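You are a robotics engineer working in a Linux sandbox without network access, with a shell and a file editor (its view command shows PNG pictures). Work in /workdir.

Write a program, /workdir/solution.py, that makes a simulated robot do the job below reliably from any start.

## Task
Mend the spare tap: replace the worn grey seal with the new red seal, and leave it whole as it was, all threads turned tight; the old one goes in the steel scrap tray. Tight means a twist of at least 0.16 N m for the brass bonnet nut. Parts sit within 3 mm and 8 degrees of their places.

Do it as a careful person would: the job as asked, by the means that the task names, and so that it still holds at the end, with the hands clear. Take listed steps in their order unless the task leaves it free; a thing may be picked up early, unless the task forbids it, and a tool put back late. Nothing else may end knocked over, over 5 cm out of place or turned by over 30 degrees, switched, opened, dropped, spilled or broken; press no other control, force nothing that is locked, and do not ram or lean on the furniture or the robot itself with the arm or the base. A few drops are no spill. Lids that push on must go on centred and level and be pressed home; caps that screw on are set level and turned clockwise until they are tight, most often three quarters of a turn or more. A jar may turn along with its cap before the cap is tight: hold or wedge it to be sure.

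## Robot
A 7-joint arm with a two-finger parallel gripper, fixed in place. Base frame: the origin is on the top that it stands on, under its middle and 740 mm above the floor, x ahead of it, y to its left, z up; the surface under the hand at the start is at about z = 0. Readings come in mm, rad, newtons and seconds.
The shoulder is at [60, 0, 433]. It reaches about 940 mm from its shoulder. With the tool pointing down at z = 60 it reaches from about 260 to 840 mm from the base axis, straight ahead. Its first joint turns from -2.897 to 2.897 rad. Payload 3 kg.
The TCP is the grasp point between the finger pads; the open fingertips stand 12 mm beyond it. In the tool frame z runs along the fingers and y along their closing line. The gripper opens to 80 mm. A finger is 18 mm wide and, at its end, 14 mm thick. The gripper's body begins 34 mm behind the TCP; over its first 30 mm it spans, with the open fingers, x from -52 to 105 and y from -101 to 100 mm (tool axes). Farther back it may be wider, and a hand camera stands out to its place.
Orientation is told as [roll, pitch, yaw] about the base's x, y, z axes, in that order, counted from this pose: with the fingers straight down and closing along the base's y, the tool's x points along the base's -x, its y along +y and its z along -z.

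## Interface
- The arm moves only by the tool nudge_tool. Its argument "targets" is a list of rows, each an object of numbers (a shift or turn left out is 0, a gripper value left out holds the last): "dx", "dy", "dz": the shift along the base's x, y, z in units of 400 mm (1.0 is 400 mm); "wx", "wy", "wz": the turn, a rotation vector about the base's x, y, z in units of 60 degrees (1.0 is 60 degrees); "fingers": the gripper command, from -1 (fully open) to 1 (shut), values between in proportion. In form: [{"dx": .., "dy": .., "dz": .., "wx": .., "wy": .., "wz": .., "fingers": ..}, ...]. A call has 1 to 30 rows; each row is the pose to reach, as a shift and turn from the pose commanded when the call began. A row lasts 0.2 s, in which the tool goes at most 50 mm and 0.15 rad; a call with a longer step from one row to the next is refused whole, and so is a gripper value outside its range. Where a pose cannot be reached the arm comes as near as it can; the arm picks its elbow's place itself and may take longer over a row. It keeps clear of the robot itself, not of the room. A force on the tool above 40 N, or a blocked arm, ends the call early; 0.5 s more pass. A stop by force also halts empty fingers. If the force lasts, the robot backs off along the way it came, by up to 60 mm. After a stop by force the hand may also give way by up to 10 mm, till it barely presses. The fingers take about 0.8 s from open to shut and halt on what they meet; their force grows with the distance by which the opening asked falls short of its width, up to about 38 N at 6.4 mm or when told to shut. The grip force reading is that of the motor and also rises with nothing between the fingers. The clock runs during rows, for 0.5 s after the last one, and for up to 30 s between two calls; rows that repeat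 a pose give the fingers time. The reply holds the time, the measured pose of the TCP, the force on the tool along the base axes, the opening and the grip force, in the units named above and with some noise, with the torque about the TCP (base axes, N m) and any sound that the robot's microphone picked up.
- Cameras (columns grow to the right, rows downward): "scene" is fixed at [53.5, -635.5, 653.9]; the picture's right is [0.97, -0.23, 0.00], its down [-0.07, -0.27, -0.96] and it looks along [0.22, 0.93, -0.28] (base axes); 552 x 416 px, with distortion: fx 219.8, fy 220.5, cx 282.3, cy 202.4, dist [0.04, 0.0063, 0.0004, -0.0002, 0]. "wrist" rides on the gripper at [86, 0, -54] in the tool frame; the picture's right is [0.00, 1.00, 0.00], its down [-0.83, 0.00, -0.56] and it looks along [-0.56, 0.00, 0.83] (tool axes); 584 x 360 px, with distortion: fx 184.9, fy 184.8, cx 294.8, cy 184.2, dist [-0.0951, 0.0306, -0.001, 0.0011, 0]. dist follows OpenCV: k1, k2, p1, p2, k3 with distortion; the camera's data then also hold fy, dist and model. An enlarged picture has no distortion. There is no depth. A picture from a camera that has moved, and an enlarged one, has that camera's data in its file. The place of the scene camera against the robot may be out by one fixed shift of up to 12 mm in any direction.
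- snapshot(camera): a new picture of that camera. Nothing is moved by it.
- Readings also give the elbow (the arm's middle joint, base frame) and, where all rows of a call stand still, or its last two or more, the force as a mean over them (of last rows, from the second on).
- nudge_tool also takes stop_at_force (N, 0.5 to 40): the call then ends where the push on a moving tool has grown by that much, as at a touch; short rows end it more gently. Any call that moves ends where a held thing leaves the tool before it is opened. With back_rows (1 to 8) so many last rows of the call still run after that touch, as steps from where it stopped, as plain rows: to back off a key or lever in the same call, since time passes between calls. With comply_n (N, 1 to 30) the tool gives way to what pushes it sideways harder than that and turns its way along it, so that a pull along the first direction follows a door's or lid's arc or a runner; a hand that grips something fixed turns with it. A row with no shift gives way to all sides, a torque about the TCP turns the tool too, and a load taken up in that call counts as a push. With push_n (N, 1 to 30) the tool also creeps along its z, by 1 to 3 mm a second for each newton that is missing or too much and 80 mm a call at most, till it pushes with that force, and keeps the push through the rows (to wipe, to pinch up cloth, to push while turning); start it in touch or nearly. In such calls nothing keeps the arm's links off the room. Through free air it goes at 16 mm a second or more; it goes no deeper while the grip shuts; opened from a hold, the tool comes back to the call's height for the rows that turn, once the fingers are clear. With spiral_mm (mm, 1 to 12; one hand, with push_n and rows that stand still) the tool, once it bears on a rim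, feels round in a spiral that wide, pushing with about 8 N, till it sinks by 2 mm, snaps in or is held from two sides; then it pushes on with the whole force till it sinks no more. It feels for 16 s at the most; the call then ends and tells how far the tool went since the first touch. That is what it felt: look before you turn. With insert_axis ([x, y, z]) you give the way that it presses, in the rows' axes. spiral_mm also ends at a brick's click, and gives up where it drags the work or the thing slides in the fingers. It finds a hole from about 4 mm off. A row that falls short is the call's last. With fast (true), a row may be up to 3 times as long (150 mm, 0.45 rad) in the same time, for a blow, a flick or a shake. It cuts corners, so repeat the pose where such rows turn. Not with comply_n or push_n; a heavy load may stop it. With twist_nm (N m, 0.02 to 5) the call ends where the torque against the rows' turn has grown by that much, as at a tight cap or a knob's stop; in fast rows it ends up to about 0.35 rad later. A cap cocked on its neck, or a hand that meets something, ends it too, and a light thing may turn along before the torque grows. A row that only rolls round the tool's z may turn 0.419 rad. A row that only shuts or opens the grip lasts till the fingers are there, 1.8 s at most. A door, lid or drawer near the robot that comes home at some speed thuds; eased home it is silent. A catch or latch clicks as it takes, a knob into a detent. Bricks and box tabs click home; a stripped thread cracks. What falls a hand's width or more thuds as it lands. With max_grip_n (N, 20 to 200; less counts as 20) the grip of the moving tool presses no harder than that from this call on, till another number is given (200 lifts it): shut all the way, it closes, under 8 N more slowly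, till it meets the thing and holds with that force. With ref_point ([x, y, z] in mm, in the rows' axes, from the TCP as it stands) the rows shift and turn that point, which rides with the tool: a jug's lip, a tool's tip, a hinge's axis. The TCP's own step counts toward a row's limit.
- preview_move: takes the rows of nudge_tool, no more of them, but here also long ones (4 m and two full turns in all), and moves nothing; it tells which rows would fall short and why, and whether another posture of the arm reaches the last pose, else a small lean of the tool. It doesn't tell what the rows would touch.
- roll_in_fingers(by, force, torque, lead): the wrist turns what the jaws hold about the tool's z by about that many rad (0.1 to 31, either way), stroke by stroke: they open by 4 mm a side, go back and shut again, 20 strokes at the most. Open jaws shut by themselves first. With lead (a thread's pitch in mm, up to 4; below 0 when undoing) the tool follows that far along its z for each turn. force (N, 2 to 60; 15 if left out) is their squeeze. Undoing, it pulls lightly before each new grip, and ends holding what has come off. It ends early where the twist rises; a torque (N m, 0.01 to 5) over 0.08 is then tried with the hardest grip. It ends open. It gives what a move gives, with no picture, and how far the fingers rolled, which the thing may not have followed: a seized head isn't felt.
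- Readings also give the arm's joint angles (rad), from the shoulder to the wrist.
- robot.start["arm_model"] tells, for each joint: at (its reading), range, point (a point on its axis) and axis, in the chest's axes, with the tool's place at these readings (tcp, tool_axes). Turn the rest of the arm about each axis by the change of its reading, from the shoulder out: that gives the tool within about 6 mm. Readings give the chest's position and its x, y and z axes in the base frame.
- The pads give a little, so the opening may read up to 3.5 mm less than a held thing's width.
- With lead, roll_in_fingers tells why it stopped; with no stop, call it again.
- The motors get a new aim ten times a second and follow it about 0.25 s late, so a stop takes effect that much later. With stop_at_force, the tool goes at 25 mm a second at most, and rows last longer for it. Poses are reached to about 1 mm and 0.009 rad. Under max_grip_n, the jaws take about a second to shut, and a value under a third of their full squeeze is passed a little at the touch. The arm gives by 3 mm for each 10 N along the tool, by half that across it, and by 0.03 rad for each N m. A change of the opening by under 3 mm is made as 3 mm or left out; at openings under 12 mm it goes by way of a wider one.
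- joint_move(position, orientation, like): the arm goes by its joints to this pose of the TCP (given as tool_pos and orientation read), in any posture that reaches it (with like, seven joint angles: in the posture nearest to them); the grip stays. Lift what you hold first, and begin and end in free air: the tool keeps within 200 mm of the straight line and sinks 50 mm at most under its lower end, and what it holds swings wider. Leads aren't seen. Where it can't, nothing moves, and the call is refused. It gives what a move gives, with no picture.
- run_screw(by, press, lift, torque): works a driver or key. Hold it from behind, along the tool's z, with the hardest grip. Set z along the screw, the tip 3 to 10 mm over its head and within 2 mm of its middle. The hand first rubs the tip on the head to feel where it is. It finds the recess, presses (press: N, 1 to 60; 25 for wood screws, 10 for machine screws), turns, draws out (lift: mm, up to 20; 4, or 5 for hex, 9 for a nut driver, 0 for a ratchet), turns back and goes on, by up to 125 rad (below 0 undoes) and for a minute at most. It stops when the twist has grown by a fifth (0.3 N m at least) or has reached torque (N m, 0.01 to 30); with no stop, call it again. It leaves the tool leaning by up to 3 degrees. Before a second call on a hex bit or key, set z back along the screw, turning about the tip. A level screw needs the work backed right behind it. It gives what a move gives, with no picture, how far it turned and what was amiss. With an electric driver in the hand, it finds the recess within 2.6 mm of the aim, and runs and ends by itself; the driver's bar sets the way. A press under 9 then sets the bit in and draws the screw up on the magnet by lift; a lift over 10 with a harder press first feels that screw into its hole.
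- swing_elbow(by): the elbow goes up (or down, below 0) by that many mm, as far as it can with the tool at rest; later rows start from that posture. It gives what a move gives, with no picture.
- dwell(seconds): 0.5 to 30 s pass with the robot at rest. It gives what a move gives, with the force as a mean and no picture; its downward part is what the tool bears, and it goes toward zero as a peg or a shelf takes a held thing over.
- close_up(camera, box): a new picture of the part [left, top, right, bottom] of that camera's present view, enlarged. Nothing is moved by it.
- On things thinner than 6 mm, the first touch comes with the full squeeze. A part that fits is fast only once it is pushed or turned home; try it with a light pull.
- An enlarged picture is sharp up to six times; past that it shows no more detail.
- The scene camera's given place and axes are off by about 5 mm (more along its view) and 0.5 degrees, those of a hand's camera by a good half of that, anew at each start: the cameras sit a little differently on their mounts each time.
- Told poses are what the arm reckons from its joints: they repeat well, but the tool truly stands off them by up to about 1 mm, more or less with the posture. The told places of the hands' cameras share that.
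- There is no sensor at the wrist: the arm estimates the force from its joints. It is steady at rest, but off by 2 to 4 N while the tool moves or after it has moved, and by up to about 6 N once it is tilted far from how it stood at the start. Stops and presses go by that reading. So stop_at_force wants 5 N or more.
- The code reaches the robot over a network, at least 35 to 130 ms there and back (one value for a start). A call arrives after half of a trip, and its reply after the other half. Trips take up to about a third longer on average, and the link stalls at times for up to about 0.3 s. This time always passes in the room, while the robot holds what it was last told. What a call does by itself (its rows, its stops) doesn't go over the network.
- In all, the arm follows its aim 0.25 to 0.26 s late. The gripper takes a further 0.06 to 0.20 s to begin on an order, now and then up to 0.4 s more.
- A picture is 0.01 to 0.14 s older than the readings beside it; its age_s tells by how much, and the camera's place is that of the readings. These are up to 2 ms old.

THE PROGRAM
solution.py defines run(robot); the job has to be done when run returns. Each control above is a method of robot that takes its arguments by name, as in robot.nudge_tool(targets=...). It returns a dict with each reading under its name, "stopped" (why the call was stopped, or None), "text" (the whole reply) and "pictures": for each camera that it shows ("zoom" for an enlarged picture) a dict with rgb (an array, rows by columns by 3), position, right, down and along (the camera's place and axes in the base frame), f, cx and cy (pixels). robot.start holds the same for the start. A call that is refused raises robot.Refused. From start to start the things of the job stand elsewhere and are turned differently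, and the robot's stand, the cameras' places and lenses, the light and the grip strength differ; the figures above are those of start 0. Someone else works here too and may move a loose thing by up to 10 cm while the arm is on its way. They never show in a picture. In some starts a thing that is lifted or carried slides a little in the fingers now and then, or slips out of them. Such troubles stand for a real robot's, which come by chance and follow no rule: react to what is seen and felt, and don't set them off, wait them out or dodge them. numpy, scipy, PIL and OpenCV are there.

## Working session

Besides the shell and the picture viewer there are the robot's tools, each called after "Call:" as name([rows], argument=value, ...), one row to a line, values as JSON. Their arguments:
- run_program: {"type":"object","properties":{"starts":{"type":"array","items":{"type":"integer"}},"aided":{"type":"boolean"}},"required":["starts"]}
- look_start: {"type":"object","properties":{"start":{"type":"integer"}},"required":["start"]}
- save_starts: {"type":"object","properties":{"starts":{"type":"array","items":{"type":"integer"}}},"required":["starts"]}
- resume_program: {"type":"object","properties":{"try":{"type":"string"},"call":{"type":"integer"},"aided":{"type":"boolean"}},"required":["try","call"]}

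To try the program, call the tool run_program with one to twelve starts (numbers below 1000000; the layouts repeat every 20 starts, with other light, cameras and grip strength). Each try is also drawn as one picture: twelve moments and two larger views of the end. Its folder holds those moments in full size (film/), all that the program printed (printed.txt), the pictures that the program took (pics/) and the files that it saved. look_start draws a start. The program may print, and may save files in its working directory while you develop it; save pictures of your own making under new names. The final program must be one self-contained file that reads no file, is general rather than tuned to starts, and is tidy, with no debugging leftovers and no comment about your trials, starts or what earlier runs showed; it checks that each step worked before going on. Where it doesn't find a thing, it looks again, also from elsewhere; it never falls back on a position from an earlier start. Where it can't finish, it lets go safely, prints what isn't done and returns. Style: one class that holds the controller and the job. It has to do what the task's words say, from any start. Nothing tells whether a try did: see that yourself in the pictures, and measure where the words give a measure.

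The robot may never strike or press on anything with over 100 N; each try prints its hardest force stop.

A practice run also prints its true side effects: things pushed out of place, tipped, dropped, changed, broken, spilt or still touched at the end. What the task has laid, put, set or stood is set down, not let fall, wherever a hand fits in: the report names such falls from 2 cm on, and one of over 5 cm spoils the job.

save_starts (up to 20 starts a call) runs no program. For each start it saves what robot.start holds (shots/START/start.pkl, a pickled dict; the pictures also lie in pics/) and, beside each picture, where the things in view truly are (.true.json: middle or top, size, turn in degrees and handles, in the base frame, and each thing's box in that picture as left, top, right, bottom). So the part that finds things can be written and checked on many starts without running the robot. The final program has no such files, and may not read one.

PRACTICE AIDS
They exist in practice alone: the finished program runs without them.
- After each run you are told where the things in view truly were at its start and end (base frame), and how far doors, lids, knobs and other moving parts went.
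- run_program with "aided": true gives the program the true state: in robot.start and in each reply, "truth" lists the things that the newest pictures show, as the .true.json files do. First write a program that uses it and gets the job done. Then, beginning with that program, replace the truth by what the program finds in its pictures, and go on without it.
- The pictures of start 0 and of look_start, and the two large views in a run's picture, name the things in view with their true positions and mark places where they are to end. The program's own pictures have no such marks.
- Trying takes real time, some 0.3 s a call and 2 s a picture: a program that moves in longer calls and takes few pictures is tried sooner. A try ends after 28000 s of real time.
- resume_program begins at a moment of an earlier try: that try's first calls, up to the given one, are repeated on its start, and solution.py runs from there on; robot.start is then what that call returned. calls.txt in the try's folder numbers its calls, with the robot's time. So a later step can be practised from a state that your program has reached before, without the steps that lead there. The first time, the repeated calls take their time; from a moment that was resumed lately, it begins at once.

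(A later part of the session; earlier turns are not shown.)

```bash
cd /workdir && awk -F'[# ]' '/^#/{n=$2} n>=153 && n<=166' runs/056_start175/trace.txt | cut -c1-200; grep -B2 -A2 "passed its limit" runs/056_start175/trace.txt runs/056_start178/trace.txt -h | cut -c1-250
```

```text
#153 331 put_on/fetch/pick/reach_for/travel/jump [164.0, 584.9, 59.9] F [-1.1, 1.0, 0.2] w 35.9 0.1 q [0.0, -0.0, 0.99]
#154 332 put_on/fetch/pick/reach_for/travel/go/slide [163.9, 584.5, 44.7] F [-0.3, 0.2, 0.4] w 35.9 0.0 q [0.0, -0.01, 0.98]
   fit new seal match 1.00 at [165.6, 584.4, 0.0] rel [1.4, -0.8, -44.7] rot [-23.8, 0.1] | err [0.7, 0.2, -0.6] yaw -33.0 truetilt 0
#156 333 put_on/fetch/pick/reach_for/travel/go/slide [164.3, 584.7, 92.3] F [-0.6, 0.0, 0.3] w 35.9 0.1 q [0.0, -0.01, 0.98]
#157 338 put_on/fetch/pick/reach_for/travel/jump [165.5, 584.6, 92.8] F [0.6, 0.8, 0.4] w 35.9 0.0 q [0.0, -0.01, -2.32]
#158 340 put_on/fetch/pick/reach_for/travel/go/slide [165.6, 584.1, 44.5] F [-0.9, 0.2, 1.4] w 35.9 0.0 q [0.01, -0.02, -2.31]
   fit new seal match 1.00 at [165.0, 584.2, 0.0] rel [0.4, -0.5, -44.5] rot [147.1, -0.1] | err [-0.1, -0.2, -0.6] yaw -33.0 truetilt 0
#160 342 put_on/fetch/pick/reach_for/travel/go/slide [165.5, 584.4, 92.7] F [-1.7, -0.4, 0.9] w 35.9 0.0 q [0.0, -0.0, -2.32]
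#161 347 put_on/fetch/pick/reach_for/travel/jump [164.5, 584.1, 92.6] F [-0.4, 0.0, -0.6] w 35.9 0.1 q [-0.01, 0.01, 0.98]
#162 349 put_on/fetch/pick/reach_for/travel/go/slide [164.7, 584.2, 44.6] F [-1.9, -0.2, 0.8] w 35.9 0.1 q [-0.01, 0.0, 0.98]
   fit new seal match 1.00 at [165.5, 584.6, 0.0] rel [0.7, 0.2, -44.6] rot [-23.6, 0.3] | err [0.7, 0.4, -0.6] yaw -33.0 truetilt 0
#164 350 put_on/fetch/pick/reach_for/travel/go/slide [164.5, 583.5, 92.9] F [-1.5, 0.7, 0.7] w 35.9 0.1 q [-0.0, 0.01, 0.97]
#165 355 put_on/fetch/pick/reach_for/travel/jump [165.3, 584.4, 92.7] F [-1.2, -0.1, 1.1] w 35.9 0.1 q [0.0, -0.0, -2.32]
#166 357 put_on/fetch/pick/reach_for/travel/go/slide [165.6, 584.7, 44.7] F [-0.3, 0.9, 1.5] w 35.9 0.1 q [0.01, -0.02, -2.31]
   fit new seal match 1.00 at [165.0, 584.0, 0.0] rel [0.8, 0.2, -44.7] rot [147.4, -0.1] | err [-0.0, -0.0, -0.6] yaw -33.0 truetilt 0
#378 744 put_on/push [115.4, 499.4, 135.1] F [-2.4, -3.4, 23.9] w 26.5 38.8 q [0.06, -0.09, -3.17]
#379 745 put_on/push [115.3, 499.6, 135.1] F [-1.1, -5.2, 26.4] w 26.7 39.3 q [0.06, -0.09, -3.17]
#380 747 put_on/push [115.1, 500.0, 134.2] F [-0.8, 0.4, 1.0] w 26.7 38.5 q [0.06, -0.1, -3.16] stopped in row 4: the force on the tool passed its limit at 44 N (the readings are from after the stop)
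#381 749 put_on/ease_off [115.1, 500.1, 135.1] F [-1.3, 0.7, -0.6] w 26.7 39.0 q [0.06, -0.1, -3.16]
#382 750 put_on/release/fingers [115.1, 500.1, 135.1] F [-1.4, 0.7, -0.3] w 49.7 0.0 q [0.06, -0.1, -3.16]
--
#174 357 put_on/press_seal_home/lower/slide [65.1, -501.1, 130.9] F [1.7, 0.6, 1.6] w 17.5 0.1 q [-0.0, 0.02, -0.36]
#175 359 put_on/press_seal_home/lower/slide [64.8, -500.9, 129.9] F [0.7, -0.1, 1.3] w 17.5 0.1 q [-0.0, 0.02, -0.36] stopped in row 6: the force on the tool changed by as much as was asked
#176 360 put_on/press_seal_home/push [64.8, -500.9, 130.0] F [3.1, 0.2, -1.4] w 17.5 0.1 q [-0.0, 0.02, -0.36] stopped in row 1: the force on the tool passed its limit at 40 N (the readings are from after the stop)
#177 361 put_on/press_seal_home/ease_off [64.9, -501.1, 130.9] F [1.6, 2.0, -2.0] w 17.5 0.0 q [-0.0, 0.02, -0.36]
#178 362 put_on/press_seal_home/go/slide [65.6, -500.1, 140.6] F [1.7, -0.2, -2.0] w 17.5 0.0 q [-0.01, 0.02, -0.36]
--
#227 433 put_on/ease_off [64.9, -500.6, 134.5] F [0.0, -4.7, 7.5] w 26.5 41.1 q [-0.02, 0.04, -0.37]
#228 435 put_on/ease_off [65.1, -499.7, 134.6] F [-0.3, -4.6, 1.3] w 26.5 40.5 q [-0.03, 0.04, -0.36]
#229 436 put_on/release/fingers [65.6, -500.0, 134.7] F [1.2, 0.7, 0.5] w 49.6 0.0 q [-0.02, 0.04, -0.37] stopped in row 1: the force on the tool passed its limit at 56 N (the readings are from after the stop)
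#230 438 put_on/release/back_off/slide [65.2, -498.9, 202.0] F [-0.3, 0.5, -1.4] w 30.6 0.0 q [-0.04, 0.03, -0.36]
#231 438 put_on/travel/jump [64.9, -500.7, 201.6] F [0.5, 1.1, 1.3] w 30.6 0.1 q [0.02, -0.02, -0.33]
```

View /workdir/runs/056_start174/film.png

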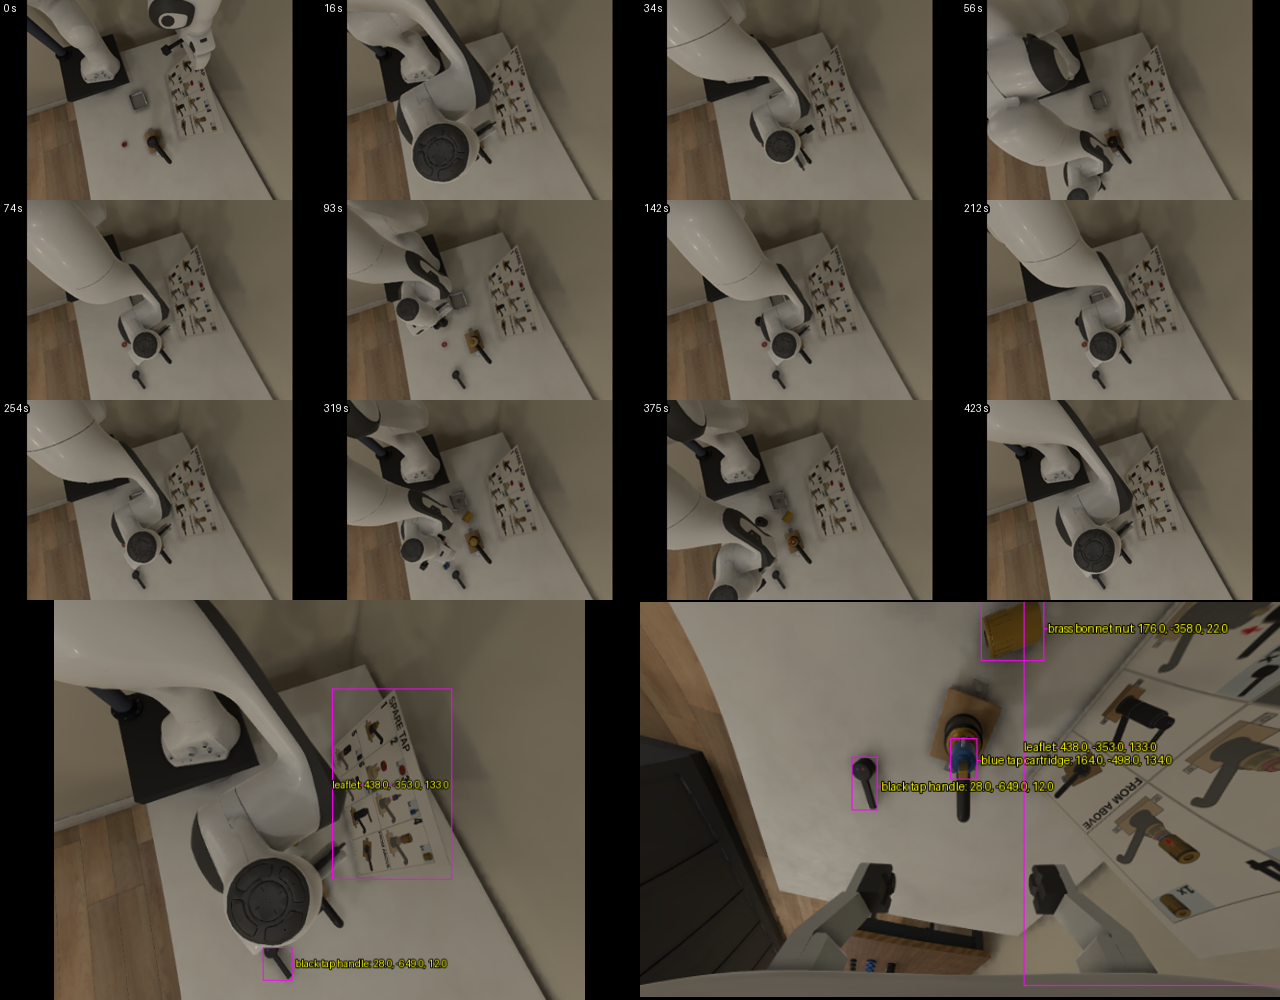

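```bash
cd /workdir; wc -l dev/main.py; grep -n "def " dev/main.py
```

```text
1551 dev/main.py
21:def frame(position=(0, 0, 0), yaw=0.0, pitch=0.0):
28:def twisted(pose, shift=(0, 0, 0), turn=(0, 0, 0), pivot=None):
37:def raised(pose, height):
41:def backed(hand, z):
46:def apply(pose, points):
50:def turn_between(first, second):
54:def yaw_of(pose):
58:def tilt_of(pose):
62:def wrap(angle):
66:def best_of(fits):
71:def circle(radius, z, count=48):
76:def lattice(xs, ys, zs):
80:def solid(colour, points):
86:def lathed(colour, *profile):
90:def block(colour, xs, ys, zs):
94:def part(seat, rest, grasp, waist, press, pieces, keyed=False, opening=None, squeeze=0):
156:    def __init__(self, robot):
170:    def read(self, reply):
178:    def moved(self, reply, goal):
194:    def nudge(self, poses, opening=None, **options):
203:    def slide(self, goal, step=30, turn=None, **options):
215:    def go(self, goal, **options):
223:    def rise(self, height):
226:    def back_off(self, z):
236:    def fingers(self, opening):
239:    def lower(self, goal, beyond=3.0):
245:    def push(self, home, least):
259:    def ease_off(self):
267:    def roll(self, by, **options):
271:    def turn_to(self, goal, last_joint):
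278:    def turn_back(self):
283:    def bearing(position):
289:    def at_bearing(azimuth, distance, z):
292:    def wrist_swing(self, position, heading):
296:    def posture(self, hand):
315:    def can_leave(self, hand, headroom):
319:    def upright(self, position, heading, headroom=0):
329:    def eased(self, hand):
333:    def jump(self, *goals):
348:    def straighten(self):
359:    def travel(self, goal, opening=None):
383:    def on_tap(self, name):
387:    def stands(self, name):
390:    def obstacles(self, without=()):
413:    def clearance(self, obstacles, hand, width, carried=None):
428:    def hands(self, position, headings, pitches=((0, 0),)):
439:    def roomiest(self, hands, width, without=(), carried=None):
454:    def openness(self, spot, obstacles):
458:    def free_spots(self):
472:    def viewpoint(self, spot):
474:        def hidden(hand):
488:    def view(self, picture, on_wrist=True):
499:    def moved_to(view, camera):
502:    def snapshot(self, camera="wrist"):
505:    def close_up(self, points):
516:    def scale_at(view, point):
521:    def project(view, points):
534:    def sample(image, pixels, outside=None):
541:    def likeness(view, colour):
552:    def read_off(self, view, colour, points):
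556:    def outline(self, view, pieces, pose, others):
586:    def edges(self, view, pieces, pose, others, reach):
602:    def shape(self, name):
610:    def fit(self, view, name, pose, freedom, reaches=(5, 3, 2, 1.2, 0.8, 0.8)):
645:    def close_up_of(self, name, pose, margin=8):
649:    def fit_on_tap(self, view, name, guess):
664:    def fit_on_table(self, view, name, guess):
678:    def wrong_way_round(self, view, name, pose):
686:        def darker(inner, outer):
694:    def measure(self, name, least=0.6):
704:    def rib_to_the_back(self, view, pose):
719:    def look_alike(view, name, first, second):
725:    def look_in_hand(self):
745:    def in_picture(self, view, points):
750:    def solids(self, without=()):
759:    def gripper_solids(view):
767:    def ground(centre, reach, z):
772:    def in_sight(self, view, grid, without=()):
783:    def find_leaflet(self, views):
799:        def cover(face):
812:        def agreement(face):
826:    def map_table(self, views):
843:    def table_margin(self, points):
847:    def from_above(self, views, grid, colour, operation, size, without):
856:    def spot_tray(self, views, centre, reach):
871:    def spot_colour(self, name, views, centre, reach):
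884:    def floor_at(self, spot):
890:    def over_floor(self, name, pose):
894:    def settled(self, name, pose):
902:    def ways_to_lie(name):
914:    def recognise(self, name, spot):
941:    def tap_evidence(self, view, spots):
947:        def read(colour, *offsets):
959:    def find_dots(self, view, centre, leeway):
981:    def calibrate(self, sightings):
986:        def misses(x):
1004:    def look_round(self, centre, count):
1014:    def find_tap(self):
1038:    def survey(self):
1045:        def sight_dots():
1076:    def search_grounds(self, spot):
1084:    def find_tray(self, spot):
1091:    def find_part(self, name, last):
1111:    def find_again(self, name, spot):
1121:    def heading_for(self, name):
1125:    def suits_tap(self, name, turn):
1130:    def grasp_pose(self, name, without=None):
1156:    def over(self, name, hand):
1161:    def make_room(self, name):
1174:    def sweep(self, name):
1207:    def reach_for(self, name):
1233:    def close_on(self, name):
1240:    def pick(self, name):
1256:    def lift_off(self, name):
1262:    def fetch(self, name):
1271:    def unscrew(self):
1283:    def tap_top(self):
1287:    def underside(self):
1291:    def carrying_to(self, position, heading, yaw=None):
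1301:    def release(self):
1315:    def clings(self, name):
1320:    def twist_free(self, name):
1328:    def park(self, name):
1345:    def tumble(self, name):
1375:    def set_down(self, name):
1378:    def move_aside(self, name):
1382:    def take_off(self, name):
1386:    def scrap(self, name):
1414:    def in_tray(self, name):
1417:    def put_on(self, name):
1450:    def press_seal_home(self):
1466:    def tighten(self):
1476:    def in_hand(self, name, shift):
1483:    def lower_by_feel(self):
1490:    def recover(self, name):
1509:    def attempt(self, step, name):
1519:    def withdraw(self):
1534:    def run(self):
1550:def run(robot):
```

```bash
cd /workdir; sed -n 1,486p dev/main.py
```

```text
"""Mend the spare tap: strip it, change the seal and build it up again.

Lengths are in mm and angles in rad. Poses are 4 x 4 frames in the base frame.
The hand's frame lies at the TCP, with z up the fingers, y along their closing
line and x pointing away from the wrist camera. A part's frame lies in the
middle of its underside, with x along the spout once the part is on the tap.
"""

from contextlib import suppress
from types import SimpleNamespace

import cv2
import numpy as np
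from numpy.linalg import inv, norm
from scipy.ndimage import gaussian_filter1d
from scipy.optimize import least_squares
from scipy.spatial import ConvexHull, cKDTree
from scipy.spatial.transform import Rotation


def frame(position=(0, 0, 0), yaw=0.0, pitch=0.0):
    pose = np.eye(4)
    pose[:3, :3] = Rotation.from_euler("ZY", [yaw, pitch]).as_matrix()
    pose[:3, 3] = position
    return pose


def twisted(pose, shift=(0, 0, 0), turn=(0, 0, 0), pivot=None):
    """The pose turned by a rotation vector about a point, then shifted."""
    pivot = pose[:3, 3] if pivot is None else pivot
    motion = np.eye(4)
    motion[:3, :3] = Rotation.from_rotvec(turn).as_matrix()
    motion[:3, 3] = shift + pivot - motion[:3, :3] @ pivot
    return motion @ pose


def raised(pose, height):
    return frame((0, 0, height)) @ pose


def backed(hand, z):
    """The hand drawn back along its fingers to a height."""
    return hand @ frame((0, 0, (z - hand[2, 3]) / hand[2, 2]))


def apply(pose, points):
    return np.asarray(points, float) @ pose[:3, :3].T + pose[:3, 3]


def turn_between(first, second):
    return Rotation.from_matrix(second[:3, :3] @ first[:3, :3].T).as_rotvec()


def yaw_of(pose):
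    return np.arctan2(pose[1, 0] - pose[0, 1], pose[0, 0] + pose[1, 1])


def tilt_of(pose):
    return np.arccos(np.clip(pose[2, 2], -1, 1))


def wrap(angle):
    return (angle + np.pi) % (2 * np.pi) - np.pi


def best_of(fits):
    """The best among pairs of a pose and its merit."""
    return max(fits, key=lambda found: found[1])


def circle(radius, z, count=48):
    angles = np.linspace(0, 2 * np.pi, count, endpoint=False)
    return np.c_[radius * np.cos(angles), radius * np.sin(angles), np.full(count, z)]


def lattice(xs, ys, zs):
    return np.stack(np.meshgrid(xs, ys, zs, indexing="ij"), -1).reshape(-1, 3).astype(float)


def solid(colour, points):
    """A convex piece of one colour, given by its corners."""
    planes = np.unique(ConvexHull(points).equations.round(6), axis=0)
    return SimpleNamespace(colour=colour, points=np.asarray(points, float), planes=planes)


def lathed(colour, *profile):
    return solid(colour, np.vstack([circle(radius, z) for radius, z in profile]))


def block(colour, xs, ys, zs):
    return solid(colour, lattice(xs, ys, zs))


def part(seat, rest, grasp, waist, press, pieces, keyed=False, opening=None, squeeze=0):
    """seat, rest: heights of its underside on the tap when home and when only set on.

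    grasp, waist: where along its axis it is gripped when it stands and when it has toppled.
    press: the force that puts it home. squeeze: the opening asked for in the grip.
    """
    radius, corners = pieces[0].points[:, 0].max(), np.vstack([piece.points for piece in pieces])
    return SimpleNamespace(
        seat=seat, rest=rest, grasp=grasp, waist=waist, press=press, pieces=pieces, keyed=keyed, squeeze=squeeze,
        colour=pieces[0].colour, radius=radius, opening=opening or 2 * radius + 22, corners=corners,
        height=corners[:, 2].max())


SEAL_PROFILE = (13.5, 0), (13.9, 0.4), (13.9, 8.4), (13.5, 8.8)
PARTS = {
    "handle": part(153, 153, 14, 3, 22, [
        lathed("black", (17.8, 0), (17.8, 21.5), (17.1, 23.1), (15.6, 23.7)),
        block("black", (10, 80.2), (-6.1, 6.1), (16.5, 21.7))], keyed=True),
    "shroud": part(67, 68, 70, 55, 30, [lathed("black", (26.3, 0), (26.3, 75.4), (24.7, 79.2), (19, 82.1))]),
    "nut": part(79, 85, 56, 44, 0, [
        lathed("brass", (21.8, 0), (21.8, 62), (21.1, 62.8)),
        lathed("brass", (22.5, 30), (22.5, 57))]),
    "cartridge": part(101, 102, 34, 28, 27, [
        lathed("blue", (13.8, 0), (13.8, 34.9), (12.7, 35.9)),
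        lathed("blue", (8.3, 35), (8.3, 39.8)),
        solid("brass", np.vstack([lattice((-x, x), (-y, y), (39.8, 65.2)) for x, y in ((4.2, 3.9), (3.9, 4.2))])),
        block("white", (-17.4, -13), (-2.2, 2.2), (1, 22.7))], keyed=True),
    "old seal": part(92, 108, 13, 4, 0, [lathed("grey", *SEAL_PROFILE)], opening=36),
    "new seal": part(92, 108, 13, 4, 0, [lathed("red", *SEAL_PROFILE)], opening=37, squeeze=24.5),
}
TAP_BODY = [
    lathed("black", (26.5, 22), (26.5, 67)),
    solid("black", [(x, y, z + dz) for x, z in ((20, 48), (132, 116)) for y in (-10, 10)
                    for dz in (-12, 12)]),
    lathed("brass", (22.5, 67), (22.5, 79)),
    lathed("brass", (18.5, 79), (18.5, 92)),
    lathed("brass", (5.5, 92), (5.5, 111)),
    block("brass", (-18, -14.3), (-5, 5), (92, 110)),
]
WOODEN_BLOCK = solid("brass", apply(frame(yaw=-0.35), lattice((-68, 68), (-36, 36), (0, 22))))
LEAFLET = solid("white", [(x, y, z) for x in (-215, 215) for y, z in ((0, 0), (96, 265), (193, 0))])
TRAY = block("grey", (-55, 55), (-45, 45), (0, 22))
STAND = [block("black", (-200, 150), (-130, 210), (0, 100)), block("white", (-60, 160), (-100, 100), (100, 480))]
DOTS = np.array([[-5, -5, 177.5], [-5, 5, 177.5]])
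FINGERTIP = 12.5
HAND_CORNERS = np.array([[-10, 0, -FINGERTIP], [10, 0, -FINGERTIP], [-107, 0, 34], [54, 0, 34]])
GRID = 3
LOOKOUT = 350
TIGHT = 0.4
SHOULDER = np.array([60.0, 0.0, 433.0])
WRIST_MIDDLE = -0.785
BACK_LEAN = -0.35  # with more the wrist camera meets the table
MAST = 1.8  # further to the left the arm comes near the mast on its stand


class TapRepair:
    """The controller and the job.

    A LookupError means that a part is not where it was thought to be, and leads
    to a search and another attempt. A RuntimeError ends the job.
    """

    def __init__(self, robot):
        self.robot = robot
        self.read(robot.start)
        self.aim = self.hand.copy()
        self.lens = self.view(robot.start["pictures"]["wrist"], on_wrist=False)
        self.mount = inv(self.hand) @ self.lens.camera
        self.tap = self.tray = self.leaflet = self.table = self.heading = self.keyed_heading = None
        self.places = {}
        self.barred = []
        self.held = self.grip = None
        self.nut_undone = False

    # ------------------------------------------------------------------ moving

    def read(self, reply):
        self.reply = reply
        self.stopped = reply.get("stopped") or ""
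        self.hand = np.eye(4)
        self.hand[:3, :3] = Rotation.from_euler("xyz", reply["orientation"]).as_matrix()
        self.hand[:3, 3] = reply["tool_pos"]
        return reply

    def moved(self, reply, goal):
        """Takes in the reply to a move and keeps track of the commanded pose."""
        self.read(reply)
        self.aim = self.hand.copy()
        if goal is not None and "out of reach" in reply["text"]:
            self.stopped = self.stopped or "out of reach"
            self.barred.append(goal)
        if goal is not None and not self.stopped:
            kept = abs(goal[:3, 3] - self.hand[:3, 3]) < 1.3
            self.aim[:3, 3] = np.where(kept, goal[:3, 3], self.hand[:3, 3])
            if norm(turn_between(goal, self.hand)) < 0.02:
                self.aim[:3, :3] = goal[:3, :3]
        if self.held and ("left the tool" in self.stopped
                          or reply["width"] < 2 * PARTS[self.held].radius - 9):
            raise LookupError(f"the {self.held} slipped")

    def nudge(self, poses, opening=None, **options):
        rows = []
        for pose in poses:
            step = np.r_[(pose[:3, 3] - self.aim[:3, 3]) / 400, turn_between(self.aim, pose) * 3 / np.pi]
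            rows.append(dict(zip(("dx", "dy", "dz", "wx", "wy", "wz"), step.tolist())))
            if opening is not None:
                rows[-1]["fingers"] = float(np.clip(1 - opening / 40, -1, 1))
        self.moved(self.robot.nudge_tool(targets=rows, **options), poses[-1])

    def slide(self, goal, step=30, turn=None, **options):
        """Goes straight to a pose; False if something stopped the hand on the way."""
        shift = goal[:3, 3] - self.aim[:3, 3]
        turn = turn_between(self.aim, goal) if turn is None else turn
        count = int(max(norm(shift) / step, norm(turn) / 0.1)) + 1
        poses = [twisted(self.aim, shift * k / count, turn * k / count) for k in range(1, count + 1)]
        for first in range(0, count, 25):
            self.nudge(poses[first:first + 25], **options)
            if self.stopped or norm(self.hand[:3, 3] - poses[first:first + 25][-1][:3, 3]) > 15:
                return False
        return True

    def go(self, goal, **options):
        """Goes straight to a pose through free air."""
        for _ in range(2):
            if not self.slide(goal, **options):
                raise LookupError("the hand was held up on its way")
            if norm(self.aim[:3, 3] - goal[:3, 3]) < 0.1:
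                return

    def rise(self, height):
        self.go(raised(self.aim, height), step=15)

    def back_off(self, z):
        """Draws the hand back along its fingers to a height; from a low slant it goes straight up and rights itself."""
        if self.aim[2, 2] < 0.85 and self.aim[2, 3] < 130:
            self.slide(self.aim @ frame((0, 0, 35)), step=6)
            inwards = np.r_[SHOULDER[:2] - self.aim[:2, 3], 0]
            self.slide(twisted(self.aim, 15 * inwards / norm(inwards) + [0, 0, 140 - self.aim[2, 3]]), step=12)
            self.go(self.upright(self.aim[:3, 3], yaw_of(self.aim)))
        if z > self.aim[2, 3] + 1:
            self.slide(backed(self.aim, z), step=15)

    def fingers(self, opening):
        self.nudge([self.aim], opening)

    def lower(self, goal, beyond=3.0):
        """Comes down on a pose at which contact is expected, and stops at the touch."""
        if self.aim[2, 3] > goal[2, 3] + 3 and not self.slide(raised(goal, 2.5), step=2.5, stop_at_force=8):
            return
        self.slide(raised(goal, -beyond), step=0.6, stop_at_force=6)

    def push(self, home, least):
        """Presses down till the hand stands at this height with this force; yields sideways and rocks what sticks."""
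        for _ in range(45):
            before, force = self.hand[2, 3], np.array(self.reply["wrist_force"])
            step = np.r_[0.1 * (force[:2] - np.clip(force[:2], -1, 1)), -1.0 if before < home + 4 else -2.0]
            self.nudge([twisted(self.aim, step * k / 4) for k in range(1, 5)])
            if not self.stopped and self.hand[2, 3] > max(home + 4, before - 0.6) and force[2] > 8:
                self.nudge([twisted(self.aim, shift) for shift in circle(1.5, 0, 8)] + [self.aim])
            height, force = self.hand[2, 3], self.reply["wrist_force"][2]
            if self.stopped or force > 34 or "snap" in self.reply["text"] or height < home - 4 or (
                    height < home + 2 and force > least):
                break
        return self.hand[2, 3] < home + 2

    def ease_off(self):
        """Takes the load off the hand."""
        for _ in range(8):
            load = self.reply["wrist_force"][2]
            if load < 4 and not self.stopped:
                return
            self.nudge([raised(self.aim, max(0.3 * load, 1) * k / 6) for k in range(1, 7)])

    def roll(self, by, **options):
        self.moved(self.robot.roll_in_fingers(by=by, lead=float(np.copysign(2, by)), force=30, **options), None)
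        return self.stopped

    def turn_to(self, goal, last_joint):
        """Goes straight to a pose, turning the way round that the wrist can go from this angle."""
        way = last_joint - self.posture(goal)[6]
        way += wrap(yaw_of(goal) - yaw_of(self.aim) - way)
        self.slide(goal, turn=np.array([0, 0, way]))
        self.go(goal)

    def turn_back(self):
        """Brings the hand over the tap back to its working heading."""
        self.turn_to(self.upright([*self.tap[:2, 3], self.hand[2, 3]], self.heading), self.reply["joint angles"][6])

    @staticmethod
    def bearing(position):
        """Azimuth and distance from the arm's first axis."""
        x, y = np.asarray(position)[:2] - SHOULDER[:2]
        return np.arctan2(y, x), np.hypot(x, y)

    @staticmethod
    def at_bearing(azimuth, distance, z):
        return np.r_[SHOULDER[:2] + distance * np.array([np.cos(azimuth), np.sin(azimuth)]), z]

    def wrist_swing(self, position, heading):
        """How far the last joint stands from the middle of its range."""
        return wrap(self.bearing(position)[0] - heading - WRIST_MIDDLE)

    def posture(self, hand):
        """Joint angles for a pose with the whole arm in one upright plane, or None."""
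        upper_arm, forearm, hand_length, hand_offset = 326.6, 392.8, 207.0, 88.0
        azimuth, distance = self.bearing(hand[:3, 3])
        lean = np.arctan2(hand[0, 2] * np.cos(azimuth) + hand[1, 2] * np.sin(azimuth), hand[2, 2])
        out = distance + hand_length * np.sin(lean) - hand_offset * np.cos(lean)
        up = hand[2, 3] - SHOULDER[2] + hand_length * np.cos(lean) + hand_offset * np.sin(lean)
        span = np.hypot(out, up)
        if not 225 < span < 708:
            return None
        elbow = np.pi + 0.467 - np.arccos((upper_arm**2 + forearm**2 - span**2) / (2 * upper_arm * forearm))
        shoulder = np.arctan2(out, up) - 0.255 - np.arccos(
            (upper_arm**2 + span**2 - forearm**2) / (2 * upper_arm * span))
        wrist = np.pi - shoulder - elbow + lean
        if wrist < -0.52 or abs(shoulder) > 1.68:
            return None
        swing = self.wrist_swing(hand[:3, 3], yaw_of(hand))
        return [azimuth, shoulder, 0.0, elbow, 0.0, wrist, WRIST_MIDDLE + swing]

    def can_leave(self, hand, headroom):
        """Whether the arm can take a pose and draw back from it along the fingers."""
        return bool(self.posture(hand) and self.posture(hand @ frame((0, 0, headroom))))

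    def upright(self, position, heading, headroom=0):
        """The pose nearest to fingers down that the arm can take at a place."""
        azimuth = self.bearing(position)[0]
        across = np.array([-np.sin(azimuth), np.cos(azimuth), 0])
        for lean in sorted(np.arange(-8, 15) * 0.05, key=abs):
            hand = twisted(frame(position, heading), turn=across * lean)
            if self.can_leave(hand, headroom):
                return hand
        raise RuntimeError("a place is out of the arm's reach")

    def eased(self, hand):
        """The pose itself if the arm can take it in one plane, else the upright one at its place."""
        return hand if self.posture(hand) else self.upright(hand[:3, 3], yaw_of(hand))

    def jump(self, *goals):
        """Goes by the joints, which keeps the elbow up, to the first of these nearby poses that is not refused."""
        for goal in goals:
            with suppress(self.robot.Refused):
                self.moved(self.robot.joint_move(
                    position=goal[:3, 3].tolist(),
                    orientation=Rotation.from_matrix(goal[:3, :3]).as_euler("xyz").tolist(),
                    like=[float(angle) for angle in self.posture(goal)]), goal)
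                break
        else:
            self.moved(self.robot.swing_elbow(by=300), None)
            self.turn_to(goals[0], WRIST_MIDDLE + self.wrist_swing(self.aim[:3, 3], yaw_of(self.aim)))
        if self.stopped:
            raise LookupError("the arm was held up on its way")

    def straighten(self):
        """Brings the arm back into one upright plane if it has swung its elbow out or turned its wrist over."""
        elbow, _, wrist = np.abs(self.reply["joint angles"][2:5])
        swivel = max(elbow, 0.75 * wrist * (wrist > 0.9))
        self.back_off(self.aim[2, 3] + (swivel > 0.3) * min(40 * swivel**2, max(55, 125 - self.aim[2, 3])))
        if swivel > 0.3:
            (azimuth, distance), z = self.bearing(self.aim[:3, 3]), self.aim[2, 3]
            azimuth = min(azimuth, MAST) if z > LOOKOUT else azimuth
            places = (distance, z), (distance, z + 100), (np.clip(distance, 300, 650), z + 200)
            self.jump(*[self.upright(self.at_bearing(azimuth, *place), yaw_of(self.aim)) for place in places])

    def travel(self, goal, opening=None):
        """Goes up as far as needed, across and down to a pose in free air."""
        self.straighten()
        legs = int(norm(goal[:2, 3] - self.aim[:2, 3]) / 160) + 1
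        obstacles, width = self.obstacles(), max(self.reply["width"], opening or 0)
        lowest = max(self.aim[2, 3], goal[2, 3])
        for z in np.arange(lowest, max(lowest + 1, 400), 8):
            start, end = backed(self.aim, z), backed(goal, z)
            ends = [[*self.bearing(pose[:3, 3]), self.wrist_swing(pose[:3, 3], yaw_of(pose))] for pose in (start, end)]
            path = [self.upright(self.at_bearing(azimuth, distance, z), azimuth - swing - WRIST_MIDDLE)
                    for azimuth, distance, swing in np.linspace(*ends, 16 * legs + 1)]
            if all(self.clearance(obstacles, pose, width, self.held) > 11 for pose in path):
                break
        if z > self.aim[2, 3] + 1:
            self.go(self.eased(start), step=12 if self.held else 30)
        for pose in path[16::16]:
            self.jump(pose)
        if not np.allclose(self.aim, self.eased(end), atol=0.02):
            self.go(self.eased(end))
        if opening is not None or not np.allclose(self.aim, goal, atol=0.02):
            self.go(goal, step=8, opening=opening)

    # ----------------------------------------------------------- keeping clear

    def on_tap(self, name):
        place = self.places.get(name)
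        return place is not None and place[2, 3] > 50 and norm(place[:2, 3] - self.tap[:2, 3]) < 15

    def stands(self, name):
        return tilt_of(self.places[name]) < 0.25

    def obstacles(self, without=()):
        """Points on the tops of all that stands on the table."""
        points = [lattice(np.linspace(-200, 150, 24), np.linspace(-130, 210, 24), [100]),
                  circle(95, 480) + [SHOULDER[0], 0, 0]]
        if self.tap is not None:
            spout = np.linspace([30, 0, 68], [135, 0, 128], 10)
            points += [apply(self.tap, np.vstack([
                circle(27, 79, 16), circle(16, 111, 12), spout + [0, 10, 0], spout - [0, 10, 0],
                apply(frame(yaw=-0.35), lattice(np.linspace(-68, 68, 12), np.linspace(-36, 36, 7), [22]))]))]
        if self.leaflet is not None:
            heights = np.linspace(0, 265, 16)
            points += [apply(self.leaflet, lattice(np.linspace(-215, 215, 30), [depth], [height]))
                       for height in heights for depth in (height * 0.364, 193 - height * 0.364)]
        if self.tray is not None and "tray" not in without:
            points += [apply(self.tray, lattice(np.linspace(-55, 55, 10), np.linspace(-45, 45, 8), [22]))]
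        for name, place in self.places.items():
            if name not in without:
                for piece in PARTS[name].pieces:
                    corners = piece.points[::4] if len(piece.points) > 16 else piece.points
                    middle = piece.points.mean(0)
                    points += [apply(place, corners), apply(place, (corners + middle) / 2)]
        return np.vstack(points)

    def clearance(self, obstacles, hand, width, carried=None):
        """Distance between the hand, with what it carries, and the obstacles."""
        x, y, z = apply(inv(hand), obstacles).T
        boxes = [(-10, 10, width / 2 + 15, -FINGERTIP), (-14, 14, width / 2 + 28, 8),
                 (-14, 14, width / 2 + 50, 20), (-36, 36, 102, 34), (-107, 54, 26, 34)]
        if carried:
            grip = self.grip if carried == self.held else frame((0, 0, -PARTS[carried].grasp))
            corners = apply(grip, PARTS[carried].corners)
            boxes.append((corners[:, 0].min(), corners[:, 0].max(), abs(corners[:, 1]).max(), corners[:, 2].min()))
        nearest = np.inf
        for back, front, side, bottom in boxes:
            gaps = np.array([np.maximum(back - x, x - front), abs(y) - side, bottom - z])
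            nearest = min(nearest, (norm(np.maximum(gaps, 0), axis=0) + np.minimum(gaps.max(0), 0)).min())
        return nearest

    def hands(self, position, headings, pitches=((0, 0),)):
        """The poses that the wrist allows at a place, each with its cost; headings and pitches come with theirs."""
        for heading, cost in headings:
            swing = abs(self.wrist_swing(position, heading))
            if swing < 2.72:
                hand = self.upright(position, heading, headroom=45)
                for pitch, extra in pitches:
                    leaning = hand @ frame(pitch=pitch)
                    if not pitch or self.can_leave(leaning, 80):
                        yield cost + extra + 8 * max(0, swing - 1.8), leaning

    def roomiest(self, hands, width, without=(), carried=None):
        """Cost, clearance and pose of the best among poses of the hand."""
        obstacles, best = self.obstacles(without), (np.inf, -np.inf, None)
        for cost, hand in sorted(hands, key=lambda entry: entry[0]):
            if cost - 30 > best[0]:
                break
            if any(norm(pose[:3, 3] - hand[:3, 3]) < 130 and norm(turn_between(pose, hand)) < 0.14
                   for pose in self.barred):
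                continue
            room = self.clearance(obstacles, hand, width, carried)
            cost += 200 * (room < 3) - min(room, 30)
            if cost < best[0]:
                best = cost, room, hand
        return best

    def openness(self, spot, obstacles):
        """How far a place on the table is from all that is tall."""
        return norm(obstacles[obstacles[:, 2] > 50, :2] - spot[:2], axis=1).min()

    def free_spots(self):
        """Places on the bare table near the tap and out of the way, each with its cost."""
        spots = apply(self.tap, np.vstack([circle(radius, 0, 36) for radius in range(115, 320, 25)]))
        obstacles = self.obstacles()
        for spot, margin in zip(spots, self.table_margin(spots)):
            azimuth, distance = self.bearing(spot)
            if 330 < distance < 690 and azimuth < MAST and margin > 70:
                cost = 0.3 * norm(spot - self.tap[:3, 3]) + 0.7 * max(0, abs(distance - 480) - 100)
                cost += max(0, 220 - margin) + max(0, 170 - self.openness(spot, obstacles))
                cost += max(0, 150 - norm(spot - self.tray[:3, 3]))
                cost += sum(max(0, (160 if other == "new seal" else 130) - norm(spot - place[:3, 3]))
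                            for other, place in self.places.items() if not self.on_tap(other))
                yield cost / 6, spot

    def viewpoint(self, spot):
        """A low pose of the hand from which the camera sees a place on the table, with the tap behind it."""
        def hidden(hand):
            view = SimpleNamespace(**{**vars(self.lens), "camera": hand @ self.mount, "hand": hand})
            return 1 - self.in_sight(view, self.ground(spot, 24, spot[2]), ["tray"]).mean()

        towards = np.arctan2(*(self.tap[:2, 3] - spot[:2])[::-1])
        azimuth, distance = self.bearing(spot)
        azimuth, distance = min(azimuth, MAST + 0.1), np.clip(distance, 290, 740)
        headings = [(towards + turn, 5 * abs(turn)) for turn in np.arange(-3, 3.1, 0.5)]
        hands = [(cost + z / 3 + 150 * hidden(hand), hand) for z in (140, 190, 240, 300)
                 for cost, hand in self.hands(self.at_bearing(azimuth, distance, z), headings)]
        return self.roomiest(hands, 80, carried=self.held)[2]

    # ------------------------------------------------------------------ seeing
```

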